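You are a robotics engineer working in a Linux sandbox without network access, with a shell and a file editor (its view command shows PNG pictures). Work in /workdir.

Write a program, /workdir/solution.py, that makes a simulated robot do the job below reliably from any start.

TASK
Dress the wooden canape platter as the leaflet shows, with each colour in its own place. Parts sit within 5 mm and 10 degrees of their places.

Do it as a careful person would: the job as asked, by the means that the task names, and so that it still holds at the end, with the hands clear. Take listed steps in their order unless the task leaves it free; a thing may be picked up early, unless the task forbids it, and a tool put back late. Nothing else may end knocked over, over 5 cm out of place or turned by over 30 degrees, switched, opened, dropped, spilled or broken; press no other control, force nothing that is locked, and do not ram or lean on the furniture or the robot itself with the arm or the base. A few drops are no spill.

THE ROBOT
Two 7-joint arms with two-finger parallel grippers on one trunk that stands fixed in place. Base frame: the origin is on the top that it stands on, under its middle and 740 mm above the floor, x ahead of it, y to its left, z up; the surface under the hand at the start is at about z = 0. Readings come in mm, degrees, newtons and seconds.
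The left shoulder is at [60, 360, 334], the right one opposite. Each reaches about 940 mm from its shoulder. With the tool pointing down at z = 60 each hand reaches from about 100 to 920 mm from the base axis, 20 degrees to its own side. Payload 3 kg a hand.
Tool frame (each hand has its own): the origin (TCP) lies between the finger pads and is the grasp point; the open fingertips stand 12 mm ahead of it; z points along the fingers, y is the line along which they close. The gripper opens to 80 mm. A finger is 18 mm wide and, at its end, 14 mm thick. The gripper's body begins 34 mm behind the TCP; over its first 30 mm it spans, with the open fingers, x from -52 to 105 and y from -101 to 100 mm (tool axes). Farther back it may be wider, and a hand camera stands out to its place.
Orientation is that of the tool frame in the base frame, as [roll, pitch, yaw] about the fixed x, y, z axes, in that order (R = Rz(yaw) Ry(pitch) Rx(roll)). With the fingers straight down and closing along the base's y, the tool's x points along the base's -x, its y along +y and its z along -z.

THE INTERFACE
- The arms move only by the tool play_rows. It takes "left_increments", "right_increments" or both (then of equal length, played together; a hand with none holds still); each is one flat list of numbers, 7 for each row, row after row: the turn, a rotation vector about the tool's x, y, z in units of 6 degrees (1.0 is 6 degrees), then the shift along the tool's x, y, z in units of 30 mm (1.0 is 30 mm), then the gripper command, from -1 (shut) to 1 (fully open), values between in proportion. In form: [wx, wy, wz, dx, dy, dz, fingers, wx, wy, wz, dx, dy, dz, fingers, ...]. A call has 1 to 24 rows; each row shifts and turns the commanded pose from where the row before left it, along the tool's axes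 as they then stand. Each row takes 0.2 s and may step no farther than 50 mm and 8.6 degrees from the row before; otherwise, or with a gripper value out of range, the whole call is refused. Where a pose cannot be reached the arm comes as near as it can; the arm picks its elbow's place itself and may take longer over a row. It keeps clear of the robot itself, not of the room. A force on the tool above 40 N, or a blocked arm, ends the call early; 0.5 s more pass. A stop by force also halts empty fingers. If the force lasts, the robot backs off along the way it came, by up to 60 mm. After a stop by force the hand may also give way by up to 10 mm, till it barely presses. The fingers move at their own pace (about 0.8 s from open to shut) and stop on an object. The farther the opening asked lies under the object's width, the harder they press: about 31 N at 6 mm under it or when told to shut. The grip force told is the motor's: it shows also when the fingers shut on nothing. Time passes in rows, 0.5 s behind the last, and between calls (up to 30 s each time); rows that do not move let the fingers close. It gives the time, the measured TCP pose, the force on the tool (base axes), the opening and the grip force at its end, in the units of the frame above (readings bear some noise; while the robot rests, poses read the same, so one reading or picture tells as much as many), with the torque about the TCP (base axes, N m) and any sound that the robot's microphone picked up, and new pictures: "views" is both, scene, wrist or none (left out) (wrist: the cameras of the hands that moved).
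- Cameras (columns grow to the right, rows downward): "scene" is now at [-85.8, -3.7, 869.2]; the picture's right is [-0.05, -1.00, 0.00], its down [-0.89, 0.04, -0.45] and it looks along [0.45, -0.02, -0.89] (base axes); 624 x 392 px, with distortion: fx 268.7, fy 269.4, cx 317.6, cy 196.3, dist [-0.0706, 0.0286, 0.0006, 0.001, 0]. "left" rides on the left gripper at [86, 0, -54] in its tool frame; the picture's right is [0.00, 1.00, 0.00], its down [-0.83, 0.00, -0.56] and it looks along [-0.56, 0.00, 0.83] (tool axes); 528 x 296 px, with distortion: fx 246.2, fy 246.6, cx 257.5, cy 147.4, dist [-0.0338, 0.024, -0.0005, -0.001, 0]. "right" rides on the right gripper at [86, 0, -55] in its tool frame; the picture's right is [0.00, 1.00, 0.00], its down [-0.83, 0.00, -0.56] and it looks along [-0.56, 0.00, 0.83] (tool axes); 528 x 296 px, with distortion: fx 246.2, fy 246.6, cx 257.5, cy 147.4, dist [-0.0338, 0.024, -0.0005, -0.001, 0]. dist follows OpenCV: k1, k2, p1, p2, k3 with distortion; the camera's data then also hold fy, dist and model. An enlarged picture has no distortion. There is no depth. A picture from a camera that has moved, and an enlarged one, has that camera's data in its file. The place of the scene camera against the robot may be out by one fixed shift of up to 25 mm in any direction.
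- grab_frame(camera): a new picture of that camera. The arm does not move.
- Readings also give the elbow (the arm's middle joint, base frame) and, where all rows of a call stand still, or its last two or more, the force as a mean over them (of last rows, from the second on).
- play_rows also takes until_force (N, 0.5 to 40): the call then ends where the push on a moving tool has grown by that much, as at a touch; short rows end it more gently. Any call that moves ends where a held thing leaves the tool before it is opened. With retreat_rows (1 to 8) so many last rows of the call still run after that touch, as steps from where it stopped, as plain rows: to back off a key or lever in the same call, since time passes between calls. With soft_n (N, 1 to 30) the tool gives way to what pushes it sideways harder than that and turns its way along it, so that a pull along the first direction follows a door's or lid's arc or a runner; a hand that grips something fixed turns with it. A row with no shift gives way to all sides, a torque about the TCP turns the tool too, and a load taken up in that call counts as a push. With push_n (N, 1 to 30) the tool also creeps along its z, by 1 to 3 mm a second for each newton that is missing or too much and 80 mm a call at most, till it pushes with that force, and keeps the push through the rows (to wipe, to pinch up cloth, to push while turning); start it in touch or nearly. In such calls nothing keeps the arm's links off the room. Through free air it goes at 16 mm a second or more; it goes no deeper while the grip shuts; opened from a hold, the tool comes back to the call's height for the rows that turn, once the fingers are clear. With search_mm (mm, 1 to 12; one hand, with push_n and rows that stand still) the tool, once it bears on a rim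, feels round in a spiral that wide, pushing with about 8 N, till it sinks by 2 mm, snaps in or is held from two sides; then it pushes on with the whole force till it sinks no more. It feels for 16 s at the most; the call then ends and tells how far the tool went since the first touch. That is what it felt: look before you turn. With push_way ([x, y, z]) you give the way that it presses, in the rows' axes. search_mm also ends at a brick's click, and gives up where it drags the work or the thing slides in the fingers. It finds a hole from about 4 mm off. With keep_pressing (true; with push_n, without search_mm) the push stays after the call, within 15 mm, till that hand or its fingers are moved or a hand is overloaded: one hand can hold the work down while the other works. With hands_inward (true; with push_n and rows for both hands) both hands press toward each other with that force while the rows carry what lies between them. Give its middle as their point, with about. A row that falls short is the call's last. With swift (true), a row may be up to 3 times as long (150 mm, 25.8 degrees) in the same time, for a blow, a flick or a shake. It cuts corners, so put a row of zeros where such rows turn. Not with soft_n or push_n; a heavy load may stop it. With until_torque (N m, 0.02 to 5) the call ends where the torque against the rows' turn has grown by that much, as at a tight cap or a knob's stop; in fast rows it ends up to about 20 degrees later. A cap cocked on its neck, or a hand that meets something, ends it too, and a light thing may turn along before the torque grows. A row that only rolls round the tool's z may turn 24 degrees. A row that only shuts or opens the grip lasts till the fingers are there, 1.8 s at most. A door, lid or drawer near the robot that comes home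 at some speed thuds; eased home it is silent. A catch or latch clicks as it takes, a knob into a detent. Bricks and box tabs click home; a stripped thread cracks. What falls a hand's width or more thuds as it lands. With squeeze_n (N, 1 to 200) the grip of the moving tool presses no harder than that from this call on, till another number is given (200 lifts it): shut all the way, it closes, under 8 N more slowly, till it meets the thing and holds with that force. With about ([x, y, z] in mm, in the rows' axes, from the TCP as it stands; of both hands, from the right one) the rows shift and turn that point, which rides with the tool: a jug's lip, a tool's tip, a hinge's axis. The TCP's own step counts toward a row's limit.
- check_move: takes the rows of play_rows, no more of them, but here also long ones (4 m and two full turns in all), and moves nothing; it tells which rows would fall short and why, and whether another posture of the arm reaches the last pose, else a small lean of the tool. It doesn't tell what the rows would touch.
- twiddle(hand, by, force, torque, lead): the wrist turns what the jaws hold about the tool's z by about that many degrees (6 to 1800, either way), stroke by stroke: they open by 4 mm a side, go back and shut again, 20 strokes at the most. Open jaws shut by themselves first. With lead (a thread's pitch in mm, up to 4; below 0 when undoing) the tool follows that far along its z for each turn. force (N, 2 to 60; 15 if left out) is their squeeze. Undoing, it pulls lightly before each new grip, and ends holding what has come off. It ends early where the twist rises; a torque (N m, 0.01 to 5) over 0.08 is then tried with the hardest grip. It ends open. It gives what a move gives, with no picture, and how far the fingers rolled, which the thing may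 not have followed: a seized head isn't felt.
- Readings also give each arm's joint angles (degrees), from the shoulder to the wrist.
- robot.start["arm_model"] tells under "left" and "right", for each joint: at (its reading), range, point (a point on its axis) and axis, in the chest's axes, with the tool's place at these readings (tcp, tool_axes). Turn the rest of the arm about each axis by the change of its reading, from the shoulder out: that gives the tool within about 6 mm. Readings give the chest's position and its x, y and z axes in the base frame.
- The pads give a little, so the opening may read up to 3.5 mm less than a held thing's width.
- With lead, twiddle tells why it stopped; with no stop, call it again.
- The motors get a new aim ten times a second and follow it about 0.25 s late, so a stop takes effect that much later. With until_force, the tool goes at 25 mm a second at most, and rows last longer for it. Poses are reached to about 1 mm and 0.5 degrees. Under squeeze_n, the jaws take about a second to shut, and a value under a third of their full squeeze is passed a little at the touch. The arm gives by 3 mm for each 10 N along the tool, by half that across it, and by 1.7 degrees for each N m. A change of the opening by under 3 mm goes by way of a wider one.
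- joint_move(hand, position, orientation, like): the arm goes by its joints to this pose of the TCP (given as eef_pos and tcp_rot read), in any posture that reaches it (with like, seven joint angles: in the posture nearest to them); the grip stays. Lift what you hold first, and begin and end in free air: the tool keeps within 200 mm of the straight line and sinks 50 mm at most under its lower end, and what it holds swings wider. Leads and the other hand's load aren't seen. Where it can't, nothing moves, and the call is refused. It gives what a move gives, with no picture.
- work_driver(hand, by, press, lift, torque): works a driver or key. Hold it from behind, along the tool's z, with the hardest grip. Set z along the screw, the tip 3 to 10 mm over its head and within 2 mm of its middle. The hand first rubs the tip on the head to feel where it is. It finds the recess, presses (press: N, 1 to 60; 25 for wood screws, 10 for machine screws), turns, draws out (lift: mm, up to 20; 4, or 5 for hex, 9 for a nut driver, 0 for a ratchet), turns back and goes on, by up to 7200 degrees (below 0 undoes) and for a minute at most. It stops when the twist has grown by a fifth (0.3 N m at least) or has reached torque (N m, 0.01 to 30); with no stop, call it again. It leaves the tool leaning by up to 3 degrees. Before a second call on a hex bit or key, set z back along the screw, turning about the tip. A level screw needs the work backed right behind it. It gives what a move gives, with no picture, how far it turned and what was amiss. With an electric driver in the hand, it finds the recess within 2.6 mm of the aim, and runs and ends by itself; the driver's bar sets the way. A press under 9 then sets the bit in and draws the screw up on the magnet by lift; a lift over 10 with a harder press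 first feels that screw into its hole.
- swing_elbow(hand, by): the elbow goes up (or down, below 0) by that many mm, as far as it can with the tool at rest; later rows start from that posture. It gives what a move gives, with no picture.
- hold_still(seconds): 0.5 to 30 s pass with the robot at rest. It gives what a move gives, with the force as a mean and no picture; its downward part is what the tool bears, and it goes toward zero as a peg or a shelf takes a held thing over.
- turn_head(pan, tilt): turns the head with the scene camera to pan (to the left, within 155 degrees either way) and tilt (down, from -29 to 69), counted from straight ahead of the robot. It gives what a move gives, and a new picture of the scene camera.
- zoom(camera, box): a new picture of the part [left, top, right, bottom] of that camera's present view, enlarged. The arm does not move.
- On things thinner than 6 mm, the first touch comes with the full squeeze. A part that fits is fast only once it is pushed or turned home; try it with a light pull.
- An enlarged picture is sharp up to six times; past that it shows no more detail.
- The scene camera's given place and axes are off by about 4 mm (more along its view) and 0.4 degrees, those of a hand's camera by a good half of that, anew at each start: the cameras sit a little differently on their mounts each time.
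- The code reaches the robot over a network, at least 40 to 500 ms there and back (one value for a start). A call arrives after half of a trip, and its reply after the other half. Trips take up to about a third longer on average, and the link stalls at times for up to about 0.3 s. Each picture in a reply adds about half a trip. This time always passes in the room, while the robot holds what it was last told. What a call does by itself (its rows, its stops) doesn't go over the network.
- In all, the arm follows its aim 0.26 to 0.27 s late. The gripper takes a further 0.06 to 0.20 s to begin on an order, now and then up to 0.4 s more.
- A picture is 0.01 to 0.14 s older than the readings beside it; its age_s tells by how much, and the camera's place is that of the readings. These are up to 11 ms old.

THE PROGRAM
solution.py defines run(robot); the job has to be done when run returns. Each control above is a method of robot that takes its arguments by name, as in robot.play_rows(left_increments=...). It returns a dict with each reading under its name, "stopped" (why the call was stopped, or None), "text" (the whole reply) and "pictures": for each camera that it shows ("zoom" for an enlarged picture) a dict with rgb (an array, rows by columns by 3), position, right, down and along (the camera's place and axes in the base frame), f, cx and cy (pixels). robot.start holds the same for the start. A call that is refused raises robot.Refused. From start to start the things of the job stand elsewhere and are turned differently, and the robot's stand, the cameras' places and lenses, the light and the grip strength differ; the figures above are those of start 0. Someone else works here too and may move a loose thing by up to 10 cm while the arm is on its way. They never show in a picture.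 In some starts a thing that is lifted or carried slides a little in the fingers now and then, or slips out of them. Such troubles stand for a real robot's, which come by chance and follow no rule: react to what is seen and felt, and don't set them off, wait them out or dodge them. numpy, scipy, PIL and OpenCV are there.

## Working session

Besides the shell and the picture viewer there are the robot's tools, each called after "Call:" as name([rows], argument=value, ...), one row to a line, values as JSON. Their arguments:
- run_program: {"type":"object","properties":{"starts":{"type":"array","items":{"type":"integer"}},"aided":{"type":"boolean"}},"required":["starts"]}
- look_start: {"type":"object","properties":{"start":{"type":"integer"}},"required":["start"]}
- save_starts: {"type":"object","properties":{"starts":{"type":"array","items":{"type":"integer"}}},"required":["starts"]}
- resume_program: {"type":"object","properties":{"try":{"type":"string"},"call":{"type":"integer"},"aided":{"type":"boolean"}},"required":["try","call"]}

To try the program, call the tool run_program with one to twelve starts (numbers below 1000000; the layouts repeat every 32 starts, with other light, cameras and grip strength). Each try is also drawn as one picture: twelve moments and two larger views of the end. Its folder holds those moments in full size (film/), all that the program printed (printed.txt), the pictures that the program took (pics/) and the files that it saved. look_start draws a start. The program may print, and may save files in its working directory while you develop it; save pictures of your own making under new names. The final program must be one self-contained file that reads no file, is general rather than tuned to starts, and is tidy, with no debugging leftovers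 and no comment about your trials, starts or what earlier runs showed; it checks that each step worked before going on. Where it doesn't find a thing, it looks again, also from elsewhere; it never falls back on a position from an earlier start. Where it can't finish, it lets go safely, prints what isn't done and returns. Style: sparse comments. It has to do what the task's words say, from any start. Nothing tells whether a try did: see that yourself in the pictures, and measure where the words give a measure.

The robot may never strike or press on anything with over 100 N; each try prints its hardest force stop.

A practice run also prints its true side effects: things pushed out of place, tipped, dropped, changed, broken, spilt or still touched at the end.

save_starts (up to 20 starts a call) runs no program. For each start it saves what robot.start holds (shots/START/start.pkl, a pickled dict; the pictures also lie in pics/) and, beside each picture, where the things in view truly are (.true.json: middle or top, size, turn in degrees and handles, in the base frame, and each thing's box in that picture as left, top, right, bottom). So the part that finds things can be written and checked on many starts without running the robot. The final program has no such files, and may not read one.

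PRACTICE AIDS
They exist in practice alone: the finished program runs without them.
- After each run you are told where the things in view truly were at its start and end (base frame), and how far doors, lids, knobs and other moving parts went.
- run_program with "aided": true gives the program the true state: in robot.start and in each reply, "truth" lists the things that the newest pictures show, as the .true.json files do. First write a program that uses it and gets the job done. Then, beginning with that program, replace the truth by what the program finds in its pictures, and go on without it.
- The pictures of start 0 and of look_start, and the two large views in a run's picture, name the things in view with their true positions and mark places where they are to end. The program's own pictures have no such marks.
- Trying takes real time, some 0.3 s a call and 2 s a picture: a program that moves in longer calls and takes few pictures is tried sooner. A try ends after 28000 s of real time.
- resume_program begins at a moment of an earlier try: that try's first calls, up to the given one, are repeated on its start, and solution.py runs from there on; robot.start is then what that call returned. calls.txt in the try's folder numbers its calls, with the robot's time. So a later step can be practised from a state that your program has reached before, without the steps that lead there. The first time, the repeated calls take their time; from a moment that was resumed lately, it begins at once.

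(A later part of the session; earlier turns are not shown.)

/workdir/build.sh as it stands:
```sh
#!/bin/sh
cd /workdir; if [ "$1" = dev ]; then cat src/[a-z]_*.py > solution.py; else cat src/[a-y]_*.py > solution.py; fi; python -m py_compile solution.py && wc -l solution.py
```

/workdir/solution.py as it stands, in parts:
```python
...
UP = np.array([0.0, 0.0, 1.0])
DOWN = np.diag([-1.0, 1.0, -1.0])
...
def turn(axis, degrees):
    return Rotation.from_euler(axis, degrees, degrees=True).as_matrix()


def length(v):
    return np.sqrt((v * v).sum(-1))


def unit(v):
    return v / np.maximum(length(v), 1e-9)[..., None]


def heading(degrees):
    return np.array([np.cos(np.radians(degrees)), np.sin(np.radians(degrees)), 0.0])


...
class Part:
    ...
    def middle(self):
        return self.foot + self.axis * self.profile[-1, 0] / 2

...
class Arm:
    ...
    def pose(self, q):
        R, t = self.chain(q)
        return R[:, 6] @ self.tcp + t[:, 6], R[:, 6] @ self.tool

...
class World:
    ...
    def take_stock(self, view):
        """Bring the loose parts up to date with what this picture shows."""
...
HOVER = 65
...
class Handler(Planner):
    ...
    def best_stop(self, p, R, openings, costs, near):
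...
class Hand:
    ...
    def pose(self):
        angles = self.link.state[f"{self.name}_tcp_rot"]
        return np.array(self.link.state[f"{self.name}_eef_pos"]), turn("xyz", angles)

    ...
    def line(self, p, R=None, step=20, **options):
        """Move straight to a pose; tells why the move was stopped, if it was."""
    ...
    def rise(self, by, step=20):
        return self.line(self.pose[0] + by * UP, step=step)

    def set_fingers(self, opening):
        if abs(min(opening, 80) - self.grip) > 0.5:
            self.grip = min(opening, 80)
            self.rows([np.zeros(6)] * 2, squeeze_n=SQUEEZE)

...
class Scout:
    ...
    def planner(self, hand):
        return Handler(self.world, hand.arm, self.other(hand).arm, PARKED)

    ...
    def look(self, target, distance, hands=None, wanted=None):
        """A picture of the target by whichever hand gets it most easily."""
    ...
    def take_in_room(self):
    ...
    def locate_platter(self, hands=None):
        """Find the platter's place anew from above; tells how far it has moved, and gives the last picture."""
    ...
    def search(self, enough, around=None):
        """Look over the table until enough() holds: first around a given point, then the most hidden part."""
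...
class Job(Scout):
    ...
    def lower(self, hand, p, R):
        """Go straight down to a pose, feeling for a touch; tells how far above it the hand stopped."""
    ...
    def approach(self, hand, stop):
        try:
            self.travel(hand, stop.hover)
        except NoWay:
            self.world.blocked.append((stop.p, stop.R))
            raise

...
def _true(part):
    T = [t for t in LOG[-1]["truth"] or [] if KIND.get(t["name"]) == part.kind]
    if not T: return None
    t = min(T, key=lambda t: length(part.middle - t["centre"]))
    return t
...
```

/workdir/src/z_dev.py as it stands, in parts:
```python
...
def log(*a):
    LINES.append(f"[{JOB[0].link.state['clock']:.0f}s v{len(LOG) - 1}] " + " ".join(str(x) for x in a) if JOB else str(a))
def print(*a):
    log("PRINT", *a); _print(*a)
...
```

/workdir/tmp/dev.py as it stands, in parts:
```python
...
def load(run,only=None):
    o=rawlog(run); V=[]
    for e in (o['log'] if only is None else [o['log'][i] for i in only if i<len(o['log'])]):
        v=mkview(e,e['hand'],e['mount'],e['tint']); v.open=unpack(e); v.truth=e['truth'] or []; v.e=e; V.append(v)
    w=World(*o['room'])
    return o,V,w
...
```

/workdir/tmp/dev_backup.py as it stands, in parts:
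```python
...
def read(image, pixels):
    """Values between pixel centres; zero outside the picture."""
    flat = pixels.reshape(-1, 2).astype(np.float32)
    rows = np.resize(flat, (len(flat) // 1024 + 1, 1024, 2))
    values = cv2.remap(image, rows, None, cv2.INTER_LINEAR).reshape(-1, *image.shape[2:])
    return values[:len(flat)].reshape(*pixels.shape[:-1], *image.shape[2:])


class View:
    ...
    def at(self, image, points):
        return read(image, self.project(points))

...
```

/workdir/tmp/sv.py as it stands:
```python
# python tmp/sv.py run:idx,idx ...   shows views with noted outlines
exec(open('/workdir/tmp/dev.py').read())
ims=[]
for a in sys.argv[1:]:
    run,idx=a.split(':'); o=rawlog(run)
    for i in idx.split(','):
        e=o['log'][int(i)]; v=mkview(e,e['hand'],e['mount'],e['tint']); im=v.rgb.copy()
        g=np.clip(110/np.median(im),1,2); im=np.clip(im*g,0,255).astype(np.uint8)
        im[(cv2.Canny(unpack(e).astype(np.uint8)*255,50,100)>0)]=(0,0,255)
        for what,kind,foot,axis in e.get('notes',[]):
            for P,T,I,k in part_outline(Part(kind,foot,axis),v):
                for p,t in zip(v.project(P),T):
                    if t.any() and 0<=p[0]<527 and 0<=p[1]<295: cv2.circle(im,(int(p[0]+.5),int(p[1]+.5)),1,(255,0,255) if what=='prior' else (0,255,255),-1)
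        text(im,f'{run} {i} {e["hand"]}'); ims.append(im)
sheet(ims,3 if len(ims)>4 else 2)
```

View /workdir/tmp/g.png

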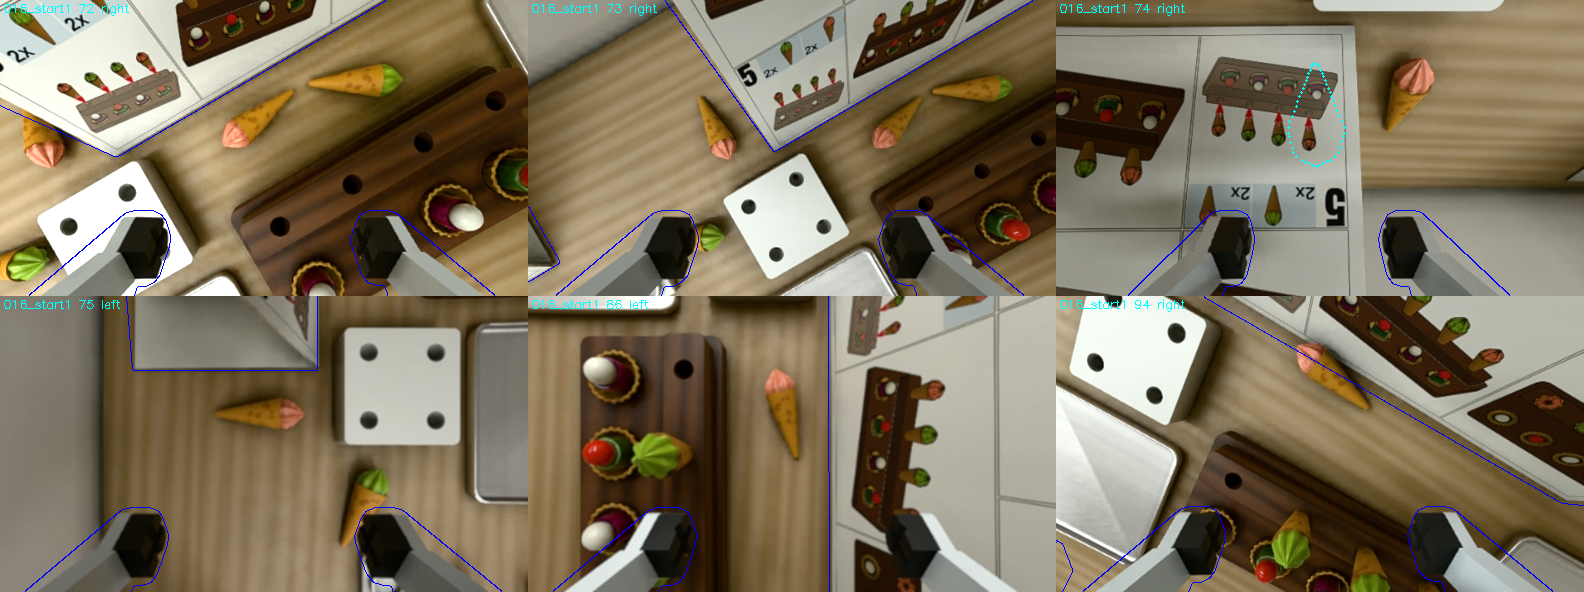

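```bash
cd /workdir; cat tmp/dev.py | head -60; cat tmp/t4.py; cat > tmp/st.py <<'E'
import sys,re,pickle,glob,numpy as np
np.set_printoptions(precision=0,suppress=True)
for run in sys.argv[1:]:
    try: L=pickle.load(open(f'/workdir/runs/{run}/out.pkl','rb'))['log']
    except Exception as e: continue
    lines=open(f'/workdir/runs/{run}/log.txt').read().split('\n')
    for k,l in enumerate(lines):
        m=re.match(r'\[\d+s v(\d+)\] stroke (\w+) (.*)',l)
        if not m: continue
        v=int(m[1]); n=[float(x) for x in re.findall(r'-?\d+\.?\d*(?:e-?\d+)?',m[3])]; p=np.array(n[1:4]); z=n[4:7]; way=np.array(n[7:10])
        def cone(e,at):
            T=[t for t in e['truth'] or [] if 'cone' in t['name'] and 'stand' not in t['name']]
            t=min(T,key=lambda t:np.linalg.norm(np.array(t['centre'][:2])-at[:2]),default=None)
            return t if t and np.linalg.norm(np.array(t['centre'][:2])-at[:2])<80 else None
        a=cone(L[v],p); 
        if not a: continue
        b=next((c for e in L[v+1:] if (c:=cone(e,np.array(a['centre'])+way/3)) and c['name']==a['name']),None)
        if b: print(run,v,'p',p,'z',np.array(z),'way',way,'|',np.array(a['centre']),a['yaw']-90,'->',np.array(b['centre'])-a['centre'],(b['yaw']-a['yaw']+180)%360-180,'|',lines[k+1].split('] ',1)[1][:40])
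E
python tmp/st.py $(ls runs | grep -E '^01[3-6]') | cut -c1-200
```

```text
import glob, pickle, sys, time, json
exec(compile(''.join(open(_f).read() for _f in sorted(glob.glob('/workdir/src/[a-y]_*.py'))),'/workdir/solution.py','exec'))
from PIL import Image
np.set_printoptions(precision=2,suppress=True,linewidth=200)
def toolof(r,h): return (np.array(r[h+'_eef_pos']),Rotation.from_euler('xyz',r[h+'_tcp_rot'],degrees=True).as_matrix())
def mkview(e,h,mount=None,tint=None):
    r=e['r']; tool=toolof(r,h)
    if 'rgb' not in e['pic']: e['pic']['rgb']=np.array(Image.open(e['file']).convert('RGB'))
    if mount is None: mount=camera_mount(e['pic'],tool,r[h+'_opening'])
    v=View(e['pic'],tool,r[h+'_opening'],mount,tint); v.rgb=e['pic']['rgb']; v.mount=mount; return v
def sheet(ims,cols,name='/workdir/tmp/g.png'):
    h=max(i.shape[0] for i in ims); w=max(i.shape[1] for i in ims); W=np.zeros((h*((len(ims)+cols-1)//cols),w*cols,3),np.uint8)
    for k,i in enumerate(ims): W[h*(k//cols):h*(k//cols)+i.shape[0],w*(k%cols):w*(k%cols)+i.shape[1]]=i if i.ndim==3 else i[...,None]
    Image.fromarray(W).save(name)
def dots(im,v,pieces,sc=1,col=(0,255,255),off=(0,0)):
    for P,T,I,k in pieces:
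        for p,t in zip(v.project(P),T):
            if t.any() and abs(p).max()<5000: cv2.circle(im,(int((p[0]+.5-off[0])*sc),int((p[1]+.5-off[1])*sc)),1,col,-1)
def text(im,s,at=(3,12),col=(0,255,255)): cv2.putText(im,str(s),(int(at[0]),int(at[1])),cv2.FONT_HERSHEY_SIMPLEX,0.4,col,1)
KIND={'tart shell':'tart','beetroot cup':'beetroot','cucumber cup':'cucumber','mozzarella pearl':'mozzarella','cherry tomato':'tomato','salmon cone':'salmon','avocado cone':'avocado'}
def rawlog(run):
    o=pickle.load(open(f'/workdir/runs/{run}/out.pkl','rb'))
    fs=sorted(glob.glob(f'/workdir/runs/{run}/pics/*.png'),key=lambda f:int(f.split('/')[-1].split('_')[0]))
    for e,f in zip(o['log'][::-1],fs[::-1]): e['file']=f
    return o
def load(run,only=None):
    o=rawlog(run); V=[]
    for e in (o['log'] if only is None else [o['log'][i] for i in only if i<len(o['log'])]):
        v=mkview(e,e['hand'],e['mount'],e['tint']); v.open=unpack(e); v.truth=e['truth'] or []; v.e=e; V.append(v)
    w=World(*o['room'])
    return o,V,w
def alltruth(V):
    T={}
    for v in V:
        for t in v.truth: T[t['name'],tuple(t['centre'])]=t
    return list(T.values())
def crop(v,c,half=60,size=150):
    p=v.project(np.array(c,float)); r=half*246/length(v.position-c); sc=size/(2*r)
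    M=np.array([[sc,0,(0.5-(p[0]-r))*sc-.5],[0,sc,(0.5-(p[1]-r))*sc-.5]]); 
    return cv2.warpAffine(v.rgb,M,(size,size),flags=cv2.INTER_CUBIC),sc,(p[0]-r,p[1]-r)
def truepart(t):
    k=KIND[t['name']]; c=np.array(t['centre'],float); ax=UP.copy()
    if SHAPE[k]=='cone' and t['tilt']>20: ax=np.sin(np.radians(t['tilt']))*heading(t['yaw'])+np.cos(np.radians(t['tilt']))*UP
    p=Part(k,c,ax); p.foot=c-ax*p.profile[-1,0]/2; return p
def hullmask(v,p,lo=-1,hi=100,shrink=0):
    pr=p.profile; hs=np.unique(np.clip(np.r_[pr[:,0],lo,hi],max(lo,pr[0,0]),min(hi,pr[-1,0]))); rs=np.interp(hs,*pr.T)
    P=np.vstack([ring(24)*r+h*UP for h,r in zip(hs,rs)])@swing(UP,p.axis).T+p.foot
    m=np.zeros(v.open.shape,np.uint8)
    if ((P-v.position)@v.axes[:,2]).min()>30: cv2.fillConvexPoly(m,cv2.convexHull((v.project(P)*8).round().astype(np.int32)),1,shift=3)
    if shrink>0: m=cv2.erode(m,np.ones((2*shrink+1,)*2,np.uint8))
    if shrink<0: m=cv2.dilate(m,np.ones((-2*shrink+1,)*2,np.uint8))
    return (m>0)&(v.open>0)
def note(*a): pass
def unpack(e): return (e['open'] if e['open'].ndim==2 else np.unpackbits(e['open']).reshape(296,528)).astype(np.float32)
exec(open('/workdir/tmp/dev.py').read())
for run,s,kind,c in (('014_start23',23,'tomato',(102,-250.4,0.5)),('014_start5',5,'tart',(117.6,252.5,0.5))):
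    o,V,w=load(run,list(range(10))+([14,19,270] if s==5 else [57])); st=pickle.load(open(f'/workdir/shots/{s}/start.pkl','rb'))
    for v in V[:2]: w.note_table(v)
    for v in V[2:]: w.take_stock(v)
    w.loose=[p for p in w.loose if length(p.foot-c)>20]; p=Part(kind,np.array(c,float)); w.loose.append(p)
    arms=[Arm(st,h) for h in('left','right')]
    for k in (0,1):
        H=Handler(w,arms[k],arms[1-k],PARKED); out=[]
        for h in holds(p):
            bs=H.best_stop; n=[0]
            def spy(p_,R,o_,costs,near): n[0]=np.isfinite(costs).sum(); return bs(p_,R,o_,costs,near)
            H.best_stop=spy; r=H.pick_up(p,h,PARKED); del H.best_stop
            if n[0]: out.append((h.tilt,h.shift,int(n[0]),r and round(float(r.cost),1)))
        print(s,arms[k].name,out)
016_start1 72 p [524.  93.  43.] z [   0.    0. -100.] way [-49.  -8.   0.] | [528.  75.  11.] -258.0 -> [-6. -1.  0.] -1.0 | lowered [-0.   0.4  3.5] True
016_start1 86 p [484.  84.  15.] z [   0.    0. -100.] way [58. 14. -0.] | [522.  74.  11.] -259.0 -> [40. -1.  0.] -25.0 | lowered [-0.9 -0.3  0.5] False
016_start1 94 p [564.  93.  46.] z [ 34.   0. -94.] way [-49.  10.   0.] | [562.  73.  11.] 76.0 -> [0. 0. 0.] 0.0 | lowered [0.3 0.6 2.2] True
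016_start1 95 p [564.  93.  46.] z [ 34.   0. -94.] way [-49.  10.   0.] | [562.  73.  11.] 76.0 -> [0. 0. 0.] 0.0 | lowered [0.4 0.6 2.1] False
016_start1 96 p [564.  93.  46.] z [ 34.   0. -94.] way [-49.  10.   0.] | [562.  73.  11.] 76.0 -> [0. 0. 0.] 0.0 | lowered [0.1 0.4 2. ] True
016_start1 97 p [564.  93.  46.] z [ 34.   0. -94.] way [-49.  10.   0.] | [562.  73.  11.] 76.0 -> [0. 0. 0.] 0.0 | lowered [ 0.3 -0.6  2.1] True
016_start1 98 p [564.  93.  46.] z [ 34.   0. -94.] way [-49.  10.   0.] | [562.  73.  11.] 76.0 -> [0. 0. 0.] 0.0 | lowered [0.1 0.6 2.2] True
016_start10 63 p [534. 167.  44.] z [   0.    0. -100.] way [ 34. -37.   0.] | [547. 180.  11.] -136.0 -> [ 4. -4.  0.] 1.0 | lowered [ 0.1 -0.7  2.6] True
016_start10 76 p [512. 186.  15.] z [   0.    0. -100.] way [ 45. -40.   0.] | [551. 176.  11.] -135.0 -> [0. 0. 0.] 0.0 | hover avocado left [551.9 176.4  11.5] t
016_start10 78 p [512. 186.  15.] z [   0.    0. -100.] way [ 45. -40.   0.] | [551. 176.  11.] -135.0 -> [0. 0. 0.] 0.0 | hover avocado left [549.8 175.   12.1] t
016_start10 84 p [538. 162.  47.] z [ 54.  20. -82.] way [ 37. -33.   0.] | [551. 176.  11.] -135.0 -> [0. 0. 0.] 0.0 | hover avocado right [551.6 176.5  11.8] 
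016_start10 86 p [538. 162.  47.] z [ 54.  20. -82.] way [ 37. -33.   0.] | [551. 176.  11.] -135.0 -> [0. 0. 0.] 0.0 | hover avocado right [551.7 176.   11.3] 
016_start10 88 p [538. 162.  47.] z [ 54.  20. -82.] way [ 37. -33.   0.] | [551. 176.  11.] -135.0 -> [0. 0. 0.] 0.0 | hover avocado right [550.2 175.5  12. ] 
016_start10 90 p [512. 186.  15.] z [   0.    0. -100.] way [ 45. -40.   0.] | [551. 176.  11.] -135.0 -> [0. 0. 0.] 0.0 | hover avocado right [550.4 175.3  12. ] 
016_start10 92 p [538. 162.  47.] z [ 54.  20. -82.] way [ 37. -33.   0.] | [551. 176.  11.] -135.0 -> [0. 0. 0.] 0.0 | hover avocado right [551.7 176.4  11.4] 
016_start10 94 p [538. 162.  47.] z [ 54.  20. -82.] way [ 37. -33.   0.] | [551. 176.  11.] -135.0 -> [0. 0. 0.] 0.0 | hover avocado right [551.4 176.3  11.8] 
016_start23 77 p [461. 229.  43.] z [   0.    0. -100.] way [ 8. 49. -0.] | [479. 222.  11.] -187.0 -> [2. 6. 0.] 3.0 | lowered [-0.9  1.4  3.5] True
016_start23 82 p [462. 235.  43.] z [   0.    0. -100.] way [12. 48. -0.] | [481. 228.  11.] -184.0 -> [2. 6. 0.] 18.0 | lowered [ 0.  -0.3  3.7] True
016_start23 91 p [465. 242.  42.] z [   0.    0. -100.] way [17. 47. -0.] | [483. 234.  11.] -166.0 -> [ 5. 12.  0.] 130.0 | lowered [-1.1  1.   3.9] True
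016_start3 74 p [450. -43.  45.] z [-32.  12. -94.] way [49. 10. -0.] | [412.  13.  67.] -214.0 -> [0. 0. 0.] 0.0 | lowered [ 0.2 -0.2  2.6] True
016_start3 75 p [449. -46.  46.] z [-34.   0. -94.] way [49. 10. -0.] | [412.  13.  67.] -214.0 -> [0. 0. 0.] 0.0 | lowered [0.6 0.1 2.4] True
016_start3 76 p [449. -46.  46.] z [-34.   0. -94.] way [49. 10. -0.] | [412.  13.  67.] -214.0 -> [0. 0. 0.] 0.0 | lowered [-0.1  0.   2.3] True
016_start3 77 p [690. 313.  15.] z [   0.    0. -100.] way [-58. -15.   0.] | [652. 324.  11.] -78.0 -> [-41.  -1.   0.] -40.0 | lowered [-0.4  0.1  0.1] False
016_start3 78 p [450. -44.  45.] z [-32.  12. -94.] way [49.  9. -0.] | [412.  13.  67.] -214.0 -> [0. 0. 0.] 0.0 | lowered [ 0.  -0.1  2.7] True
016_start3 83 p [449. -46.  46.] z [-34.   0. -94.] way [49. 10. -0.] | [412.  13.  67.] -214.0 -> [0. 0. 0.] 0.0 | lowered [-0.6  0.   2.8] True
016_start3 84 p [450. -45.  46.] z [-34.   0. -94.] way [49. 10. -0.] | [412.  13.  67.] -214.0 -> [0. 0. 0.] 0.0 | lowered [1.  0.2 2. ] True
016_start3 85 p [449. -46.  46.] z [-34.   0. -94.] way [49. 10. -0.] | [412.  13.  67.] -214.0 -> [0. 0. 0.] 0.0 | lowered [ 1.2 -1.1  2.3] True
016_start3 86 p [449. -46.  46.] z [-34.   0. -94.] way [49. 10. -0.] | [412.  13.  67.] -214.0 -> [0. 0. 0.] 0.0 | lowered [ 0.7 -0.6  2.3] True
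016_start3 87 p [450. -46.  45.] z [-34.   0. -94.] way [49. 10. -0.] | [412.  13.  67.] -214.0 -> [0. 0. 0.] 0.0 | lowered [ 0.4 -0.5  2.8] True
016_start9 64 p [279. -20.  46.] z [-34.   0. -94.] way [-50.   6.   0.] | [278. -38.  11.] 80.0 -> [-6.  0.  0.] -2.0 | lowered [0.4 1.  2.4] True
016_start9 69 p [539.  74.  46.] z [ 17. -30. -94.] way [-50.   4.   0.] | [538.  54.  11.] 87.0 -> [0. 0. 0.] 0.0 | lowered [-0.1 -0.8  2. ] True
016_start9 74 p [537.  73.  44.] z [   0.    0. -100.] way [-50.   5.   0.] | [538.  54.  11.] 87.0 -> [-6.  1.  0.] -2.0 | lowered [0.6 0.7 2.4] True
016_start9 75 p [531.  73.  45.] z [   0.    0. -100.] way [-50.   1.   0.] | [532.  55.  11.] 85.0 -> [-6.  0.  0.] -3.0 | lowered [-0.  -0.2  1.9] True
016_start9 82 p [270. -19.  44.] z [   0.    0. -100.] way [-50.   2.   0.] | [272. -38.  11.] 78.0 -> [-12.  -1.   0.] -126.0 | lowered [ 0.6 -0.9  2.5] True
```

```bash
cd /workdir; python tmp/sv.py 016_start10:63,64,76,77 016_start9:64,69,82 016_start23:77 016_start3:59; python tmp/an.py 016_start10 55 80 | cut -c1-200
```

```text
v57 plan salmon right [503.2 -46.1 11.8] ((22.7), False, ([2, 3, -100]), 73)
v58 aside [217.1 18 16.1]
v63 plan avocado left [546.9 180.9 11.7] ((42.4), True_, ([44, 52, -73]), 46)
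v63 stroke left 21.29093624152316 [534.4 167 44] [0 0 -100] [33.5 -37.1 0]
v66 held avocado left [425.6 46.3 130.1] tilt 7.3 yaw -53.9 s 0.70 err [-3.4 3.3 0.1] T 1 yaw -133.0 | sh [0.4 -0.2 5.3] prior err [-0.1 -0.4 2] open 26.8 s0 0.37
v67 held avocado left [429.3 42.3 131.8] tilt 0.4 yaw -40.6 s 0.52 err [-2.7 3.3 -0.2] T 8 yaw -135.0 | sh [-0.2 0.1 -0.3] prior err [-3 3.5 -0.1] open 26.8 s0 0.52
v67 lowered [-0.8 -0.1 25.8] True
v68 PRINT the avocado does not go into its place
v68 aside [213 -78.4 30.5]
v73 plan avocado left [546.9 180.9 11.7] ((57.5), True_, ([44, 52, -73]), 46)
v74 PRINT the avocado is no longer where it was
v76 plan avocado left [549.4 177.5 11.8] ((67.2), False, ([39, 19, -90]), 64)
v76 stroke left 55.97889617583284 [511.7 186.4 15] [0 0 -100] [44.7 -40 0]
v77 lowered [-0.4 -0.4 26] True
v77 PRINT the fingers do not get down to the avocado
v78 plan avocado left [549.4 177.5 11.8] ((68.1), False, ([-9, 0, -100]), 73)
v78 stroke left 56.12141788474005 [511.7 186.4 15] [0 0 -100] [44.7 -40 0]
v79 lowered [-0.1 -0 24] True
v79 PRINT the fingers do not get down to the avocado
```

View /workdir/tmp/g.png

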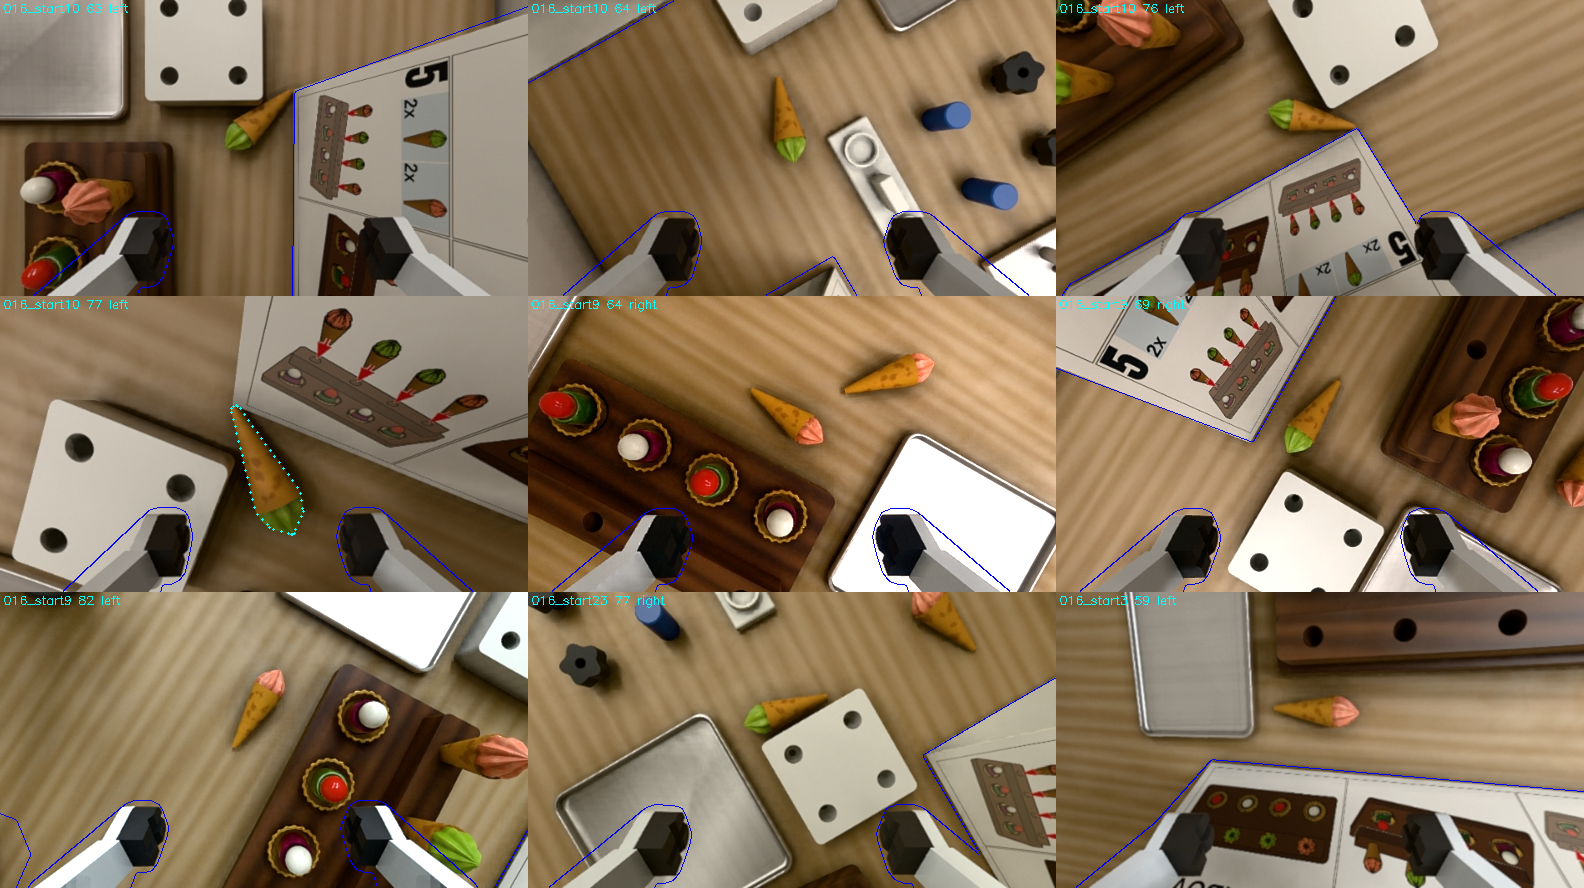

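```bash
cd /workdir; cp -r src tmp/src_016; ./build.sh dev; cat >> solution.py <<'E'

def _exp(self):
    self.take_in_room(); self.locate_platter([[h] for h in self.hands]); world = self.world
    cones = lambda: [p for p in world.loose if p.shape == "cone" and p.lying]
    self.search(lambda: len(cones()) >= 3)
    def room(c):
        w = copy(world); w.loose = [p for p in world.loose if p is not c]
        return w.room(c.middle[None] , 0, floor=False)[0] - 0.2 * max(0, 200 - c.middle[0])
    cone = max(cones(), key=room); log("cone", cone.middle, room(cone))
    hand = self.hands[0 if cone.middle[1] > 0 else 1]
    def true():
        hand.view(); t = _true(cone); ax = np.sin(np.radians(t["tilt"])) * heading(t["yaw"] - 90) + np.cos(np.radians(t["tilt"])) * UP
        return t
    view = self.look(cone.middle, 230, [hand])
    for name, h, back, along, across, yaw, opts, step in [
        ("drag+ push4", 67, 0, 30, 0, 0, dict(push_n=4), 4), ("drag- push4", 67, 0, -30, 0, 0, dict(push_n=4), 4),
        ("drag+ push4 y45", 67, 0, 30, 0, 45, dict(push_n=4), 4), ("drag- push4 y90", 67, 0, -30, 0, 90, dict(push_n=4), 4),
        ("drag+ fixed", 67, 0, 30, 0, 0, {}, 4), ("drag- fixed", 67, 0, -30, 0, 0, {}, 4),
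        ("slope+", 35, 0, 30, 0, 0, {}, 4), ("drag- push2", 67, 0, -30, 0, 0, dict(push_n=2), 4),
        ("roll x", 67, 7, 0, 28, 0, dict(push_n=3), 3), ("roll y", 67, -11, 0, -44, 90, dict(push_n=3), 3)]:
        world.take_stock(view)
        cone = min(cones(), key=lambda c: length(c.middle - cone.middle)); t0 = _true(cone)
        flat = unit(cone.axis * [1, 1, 0]); side = np.cross(UP, flat)
        top = cone.foot + h * cone.axis - back * side; top[2] = 2 * (2.6 + 0.194 * h) + 12
        a = np.degrees(np.arctan2(flat[1], flat[0])) + 90 + yaw
        R = turn("z", np.array([[a], [a + 180]])) @ DOWN
        stop = self.planner(hand).best_stop(np.array([top, top]), R, np.zeros(2), np.zeros(2), hand.joints)
        self.approach(hand, stop); hand.set_fingers(1)
        miss = self.lower(hand, stop.p - 4 * UP, stop.R); p0 = hand.pose[0]; f0 = self.link.state[hand.name + "_ft_force"]
        s = hand.line(hand.pose[0] + along * flat + across * side, step=step, **opts); p1 = hand.pose[0]; f1 = self.link.state[hand.name + "_ft_force"]
        hand.rise(6, step=2); hand.rise(HOVER, step=10)
        view = self.look(cone.middle, 230, [hand]); t1 = _true(cone)
        d = np.array(t1["centre"]) - t0["centre"]
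        print(name, "miss", round(miss, 1), np.round(f0), np.round(f1), "tool", np.round([(p1 - p0) @ flat, (p1 - p0) @ side, (p1 - p0)[2]]), "cone", np.round([d @ flat, d @ side]), (t1["yaw"] - t0["yaw"] + 180) % 360 - 180, (s or "")[:40])
Job.dress = _exp
E
python - <<'E'
import json,glob,numpy as np
for s in range(32):
    T={}
    for f in glob.glob(f'/workdir/shots/{s}/pics/*.true.json')+glob.glob(f'/workdir/shots/{s}/*.true.json'):
        j=json.load(open(f)); j=j if isinstance(j,list) else j.get('things',j)
        for t in j:
            if 'cone' in t['name'] and 'stand' not in t['name']: T[tuple(np.round(t['centre']).astype(int))]=t.get('tilt')
    print(s,[(int(k[0]),int(k[1])) if v>20 else 'S' for k,v in T.items()])
E
```

```text
1709 solution.py
0 [(368, 410), (454, 354), (208, 103)]
1 [(528, 75), (526, 370), (511, -27)]
2 [(505, 47), (365, 318), (505, -45)]
3 [(612, 326), (277, 158), (507, 414)]
4 [(144, 84), (613, 363), (453, 358)]
5 [(506, 352), (623, 268), (537, 150)]
6 [(665, -56), (176, 101), (493, 23), (21, -166)]
7 [(387, 105), (590, 276), (468, 113), 'S']
8 [(580, 236), (421, 304), (277, 44), (481, -1)]
9 [(278, -38), (538, 54), (601, 269)]
10 [(648, 280), (550, 382), (547, 180)]
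11 [(471, 359), (493, -14), (359, 409)]
12 [(629, 189), (516, 254), (503, -122)]
13 [(599, 274), (473, 271), (662, 187)]
14 [(101, -186), (405, -453), (419, -578)]
15 [(514, 157), (505, 63), (681, 300)]
16 [(656, 121), (553, 248), (438, 221)]
17 [(552, 31), (613, 361), (527, 111)]
18 [(685, 309), (534, 105), (467, 349)]
19 [(299, -6), (270, -386), (630, -34)]
20 [(111, 155), (654, 169), (502, -32), (285, -18)]
21 [(686, 309), (272, 131), (472, 343)]
22 [(601, 164), (636, 79), (511, 156), (498, -58)]
23 [(667, 221), (479, 222), (342, 297)]
24 [(489, 175), (491, 86), (531, -9)]
25 [(113, 180), (673, 279), (454, 349)]
26 [(504, 93), (608, 322), (545, 229)]
27 [(477, 276), (712, 229), (532, -104)]
28 [(484, -28), (604, 189), (491, -156)]
29 [(563, 375), (307, 393), (413, 391)]
30 [(207, 97), (650, 291), (498, 86)]
31 [(413, -11), (319, 206), (675, 177), (557, -184)]
```

Call:
run_program(starts=[29,0], aided=true)

```text
start 29: the program ran to its end; ended at 338 s after 143 calls; force stops 0; side effects: none; picture: runs/017_start29/film.png
truly, at the start (base frame, mm): canape platter middle [380.0, -11.0, 24.0], turned -90.0 degrees; tart shell middle [217.0, 138.0, 8.0], turned -89.0 degrees; beetroot cup middle [215.0, 10.0, 11.0], turned -15.0 degrees; mozzarella pearl middle [186.0, -275.0, 11.0], turned -71.0 degrees; salmon cone middle [563.0, 375.0, 11.0], turned 85.0 degrees; tart shell middle [122.0, 182.0, 8.0], turned 63.0 degrees; cucumber cup middle [218.0, -108.0, 11.0], turned 62.0 degrees; cherry tomato middle [415.0, -420.0, 11.0], turned 91.0 degrees; avocado cone middle [307.0, 393.0, 15.0], turned 132.0 degrees; tart shell middle [263.0, 245.0, 12.0], turned -78.0 degrees; beetroot cup middle [139.0, -121.0, 11.0], turned 80.0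 degrees; mozzarella pearl middle [632.0, -264.0, 11.0], turned -37.0 degrees; avocado cone middle [413.0, 391.0, 16.0], turned 150.0 degrees; tart shell middle [268.0, 326.0, 12.0], turned 175.0 degrees; cucumber cup middle [488.0, -52.0, 11.0], turned 108.0 degrees; cherry tomato middle [493.0, -387.0, 11.0], turned 12.0 degrees
truly, at the end (base frame, mm): canape platter middle [380.0, -11.0, 24.0], turned -90.0 degrees; tart shell middle [217.0, 138.0, 8.0], turned -89.0 degrees; beetroot cup middle [215.0, 10.0, 11.0], turned -15.0 degrees; mozzarella pearl middle [186.0, -275.0, 11.0], turned -71.0 degrees; salmon cone middle [510.0, 367.0, 11.0], turned 90.0 degrees; tart shell middle [122.0, 182.0, 8.0], turned 63.0 degrees; cucumber cup middle [218.0, -108.0, 11.0], turned 62.0 degrees; cherry tomato middle [415.0, -420.0, 11.0], turned 91.0 degrees; avocado cone middle [307.0, 393.0, 15.0], turned 132.0 degrees; tart shell middle [263.0, 245.0, 12.0], turned -78.0 degrees; beetroot cup middle [139.0, -121.0, 11.0], turned 80.0 degrees; mozzarella pearl middle [632.0, -264.0, 11.0], turned -37.0 degrees; avocado cone middle [413.0, 391.0, 16.0], turned 150.0 degrees; tart shell middle [268.0, 326.0, 12.0], turned 175.0 degrees; cucumber cup middle [488.0, -52.0, 11.0], turned 108.0 degrees; cherry tomato middle [493.0, -387.0, 11.0], turned 12.0 degrees
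drag+ push4 miss 3.4 [-0.  0.  2.] [ 0.  0. -1.] tool [28.  1. -0.] cone [-13.  -1.] 1.0 
drag- push4 miss 3.6 [-0. -1.  0.] [0. 1. 0.] tool [-30.   0.  -2.] cone [-8. -0.] 0.0 
drag+ push4 y45 miss 3.4 [-1.  0.  1.] [-0.  1. -1.] tool [30.  0.  2.] cone [-3. -2.] 2.0 
drag- push4 y90 miss 3.3 [-0.  0.  0.] [ 1.  1. -0.] tool [-30.  -0.  -2.] cone [-13.   0.] 0.0 
drag+ fixed miss 3.4 [0. 1. 0.] [ 1. -0.  0.] tool [30.  0. -2.] cone [-13.  -1.] 1.0 
drag- fixed miss 3.3 [0. 0. 1.] [ 0. -1.  0.] tool [-30.   1.  -0.] cone [-3.  0.] 0.0 
slope+ miss 9.4 [ 0. -0.  1.] [-7.  2. 19.] tool [29.  1.  6.] cone [10.  1.] 0.0 
drag- push2 miss 3.3 [-0.  1.  1.] [-0.  0.  0.] tool [-29.  -0.  -0.] cone [-9.  0.] 0.0 
roll x miss 3.4 [-0. -0.  1.] [-1.  0.  3.] tool [ 0. 29.  1.] cone [-1. 12.] -22.0 
roll y miss 3.3 [ 1.  0. -0.] [-0. -1.  4.] tool [ -1. -44.   1.] cone [ -3. -18.] 23.0 
Not done: the platter lacks tart, tart, tart, tart, beetroot, cucumber, beetroot, cucumber, mozzarella, tomato, mozzarella, tomato, salmon, avocado, avocado, salmon.

start 0: the program ran to its end; ended at 41 s after 21 calls; force stops 0; side effects: none; picture: runs/017_start0/film.png
truly, at the start (base frame, mm): canape platter middle [390.0, 0.0, 24.0], turned -90.0 degrees; tart shell middle [372.0, 266.0, 12.0], turned 42.0 degrees; beetroot cup middle [129.0, -42.0, 11.0], turned 10.0 degrees; mozzarella pearl middle [103.0, -222.0, 11.0], turned -133.0 degrees; salmon cone middle [368.0, 410.0, 11.0], turned 97.0 degrees; tart shell middle [269.0, 2.0, 8.0], turned -27.0 degrees; cucumber cup middle [266.0, -79.0, 11.0], turned -154.0 degrees; cherry tomato middle [219.0, -397.0, 11.0], turned -155.0 degrees; avocado cone middle [454.0, 354.0, 11.0], turned 75.0 degrees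; tart shell middle [619.0, 315.0, 8.0], turned -90.0 degrees; beetroot cup middle [472.0, -261.0, 15.0], turned 165.0 degrees; mozzarella pearl middle [182.0, -188.0, 11.0], turned 2.0 degrees; avocado cone middle [208.0, 103.0, 11.0], turned -89.0 degrees; tart shell middle [509.0, 138.0, 8.0], turned -20.0 degrees; cucumber cup middle [500.0, -71.0, 11.0], turned -124.0 degrees; cherry tomato middle [215.0, -299.0, 11.0], turned 99.0 degrees
truly, at the end (base frame, mm): canape platter middle [390.0, 0.0, 24.0], turned -90.0 degrees; tart shell middle [372.0, 266.0, 12.0], turned 42.0 degrees; beetroot cup middle [129.0, -42.0, 11.0], turned 10.0 degrees; mozzarella pearl middle [103.0, -222.0, 11.0], turned -133.0 degrees; salmon cone middle [368.0, 410.0, 11.0], turned 97.0 degrees; tart shell middle [269.0, 2.0, 8.0], turned -27.0 degrees; cucumber cup middle [266.0, -79.0, 11.0], turned -154.0 degrees; cherry tomato middle [219.0, -397.0, 11.0], turned -155.0 degrees; avocado cone middle [454.0, 354.0, 11.0], turned 75.0 degrees; tart shell middle [619.0, 315.0, 8.0], turned -90.0 degrees; beetroot cup middle [472.0, -261.0, 15.0], turned 165.0 degrees; mozzarella pearl middle [182.0, -188.0, 11.0], turned 2.0 degrees; avocado cone middle [208.0, 103.0, 11.0], turned -89.0 degrees; tart shell middle [509.0, 138.0, 8.0], turned -20.0 degrees; cucumber cup middle [500.0, -71.0, 11.0], turned -124.0 degrees; cherry tomato middle [215.0, -299.0, 11.0], turned 99.0 degrees
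Traceback (most recent call last):
  File "solution.py", line 1701, in run
    _run(robot)
    ~~~~^^^^^^^
  File "solution.py", line 1626, in run
    job.dress()
    ~~~~~~~~~^^
  File "solution.py", line 1737, in _exp
    self.approach(hand, stop); hand.set_fingers(1)
    ~~~~~~~~~~~~~^^^^^^^^^^^^
  File "solution.py", line 1418, in approach
    self.travel(hand, stop.hover)
                      ^^^^^^^^^^
AttributeError: 'NoneType' object has no attribute 'hover'
```

```bash
cd /workdir; python - <<'E'
s=open('solution.py').read()
a=s.index('    for name, h, back, along'); b=s.index('        world.take_stock(view)\n        cone = min(cones()')
s=s[:a]+'''    for name, h, back, along, across, yaw, opts, step, opening in [
        ("saddle20+", 67, 0, 30, 0, 0, dict(push_n=4), 4, 20), ("saddle20-", 67, 0, -30, 0, 0, dict(push_n=4), 4, 20),
        ("saddle30+", 65, 0, 30, 0, 0, dict(push_n=4), 4, 30), ("saddle30-", 65, 0, -30, 0, 0, dict(push_n=4), 4, 30),
        ("saddle40+", 62, 0, 30, 0, 0, dict(push_n=3), 4, 40), ("saddle40-", 62, 0, -30, 0, 0, dict(push_n=3), 4, 40),
        ("saddle12+", 69, 0, 30, 0, 0, dict(push_n=4), 4, 12), ("saddle12-", 69, 0, -30, 0, 0, dict(push_n=4), 4, 12),
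        ("edge80+", 70, 0, 30, 0, 0, dict(push_n=3), 4, 80), ("saddle30 across", 65, 6, 0, 24, 0, dict(push_n=3), 3, 30)]:
'''+s[b:]
s=s.replace("self.approach(hand, stop); hand.set_fingers(1)","self.approach(hand, stop); hand.set_fingers(opening)").replace("miss = self.lower(hand, stop.p - 4 * UP, stop.R); p0","hand.line(stop.p + 3 * UP, stop.R); hand.line(stop.p - 18 * UP, step=2, until_force=3); miss = (hand.pose[0] - stop.p)[2]; p0")
s=s.replace('''    self.take_in_room(); self.locate_platter([[h] for h in self.hands]); world = self.world''','''    self.take_in_room(); world = self.world; self.leave = lambda: 0''')
open('solution.py','w').write(s)
E
```

```text
(no output)
```

Call:
run_program(starts=[29], aided=true)

```text
start 29: the program ran to its end; ended at 263 s after 112 calls; force stops 0; side effects: none; picture: runs/018_start29/film.png
truly, at the start (base frame, mm): canape platter middle [380.0, -11.0, 24.0], turned -90.0 degrees; tart shell middle [217.0, 138.0, 8.0], turned -89.0 degrees; beetroot cup middle [215.0, 10.0, 11.0], turned -15.0 degrees; mozzarella pearl middle [186.0, -275.0, 11.0], turned -71.0 degrees; salmon cone middle [563.0, 375.0, 11.0], turned 85.0 degrees; tart shell middle [122.0, 182.0, 8.0], turned 63.0 degrees; cucumber cup middle [218.0, -108.0, 11.0], turned 62.0 degrees; cherry tomato middle [415.0, -420.0, 11.0], turned 91.0 degrees; avocado cone middle [307.0, 393.0, 15.0], turned 132.0 degrees; tart shell middle [263.0, 245.0, 12.0], turned -78.0 degrees; beetroot cup middle [139.0, -121.0, 11.0], turned 80.0 degrees; mozzarella pearl middle [632.0, -264.0, 11.0], turned -37.0 degrees; avocado cone middle [413.0, 391.0, 16.0], turned 150.0 degrees; tart shell middle [268.0, 326.0, 12.0], turned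 175.0 degrees; cucumber cup middle [488.0, -52.0, 11.0], turned 108.0 degrees; cherry tomato middle [493.0, -387.0, 11.0], turned 12.0 degrees
truly, at the end (base frame, mm): canape platter middle [380.0, -11.0, 24.0], turned -90.0 degrees; tart shell middle [217.0, 138.0, 8.0], turned -89.0 degrees; beetroot cup middle [215.0, 10.0, 11.0], turned -15.0 degrees; mozzarella pearl middle [186.0, -275.0, 11.0], turned -71.0 degrees; salmon cone middle [522.0, 385.0, 11.0], turned 65.0 degrees; tart shell middle [122.0, 182.0, 8.0], turned 63.0 degrees; cucumber cup middle [218.0, -108.0, 11.0], turned 62.0 degrees; cherry tomato middle [415.0, -420.0, 11.0], turned 91.0 degrees; avocado cone middle [307.0, 393.0, 15.0], turned 132.0 degrees; tart shell middle [263.0, 245.0, 12.0], turned -78.0 degrees; beetroot cup middle [139.0, -121.0, 11.0], turned 80.0 degrees; mozzarella pearl middle [632.0, -264.0, 11.0], turned -37.0 degrees; avocado cone middle [413.0, 391.0, 16.0], turned 150.0 degrees; tart shell middle [268.0, 326.0, 12.0], turned 175.0 degrees; cucumber cup middle [488.0, -52.0, 11.0], turned 108.0 degrees; cherry tomato middle [493.0, -387.0, 11.0], turned 12.0 degrees
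saddle20+ miss -3.3 [-0. -1.  0.] [-1. -0.  3.] tool [30.  1.  3.] cone [-4. -0.] 0.0 
saddle20- miss -3.0 [-0.  0.  1.] [2. 0. 6.] tool [-29.  -0.   0.] cone [-25.   0.] 0.0 
saddle30+ miss -5.1 [-1.  0.  1.] [-2.  0.  4.] tool [30.  0.  0.] cone [29.  0.] 0.0 
saddle30- miss -4.6 [1. 1. 1.] [ 4. -1.  7.] tool [-29.  -1.   1.] cone [-28.  -1.] 0.0 
saddle40+ miss -5.3 [1. 1. 1.] [-2.  1.  4.] tool [29. -0. -0.] cone [24. -0.] 0.0 
saddle40- miss -5.9 [ 2. -0.  0.] [ 1. -0.  4.] tool [-29.  -0.   2.] cone [-27.  -1.] 0.0 
saddle12+ miss -2.3 [-0.  1.  1.] [-2. -0. 10.] tool [30.  0.  6.] cone [-7. -0.] 0.0 
saddle12- miss -2.0 [ 1. -1.  0.] [ 2. -1.  5.] tool [-29.  -0.  -1.] cone [-25.  -0.] 0.0 
edge80+ miss -15.1 [ 0. -0.  0.] [-2.  1.  4.] tool [29. -1.  2.] cone [22. -1.] 0.0 
saddle30 across miss -4.6 [-0.  0.  1.] [-1. -0.  3.] tool [-1. 24. -0.] cone [-1. 12.] -20.0 
Not done: the platter lacks tart, tart, tart, tart, beetroot, cucumber, beetroot, cucumber, mozzarella, tomato, mozzarella, tomato, salmon, avocado, avocado, salmon.
```

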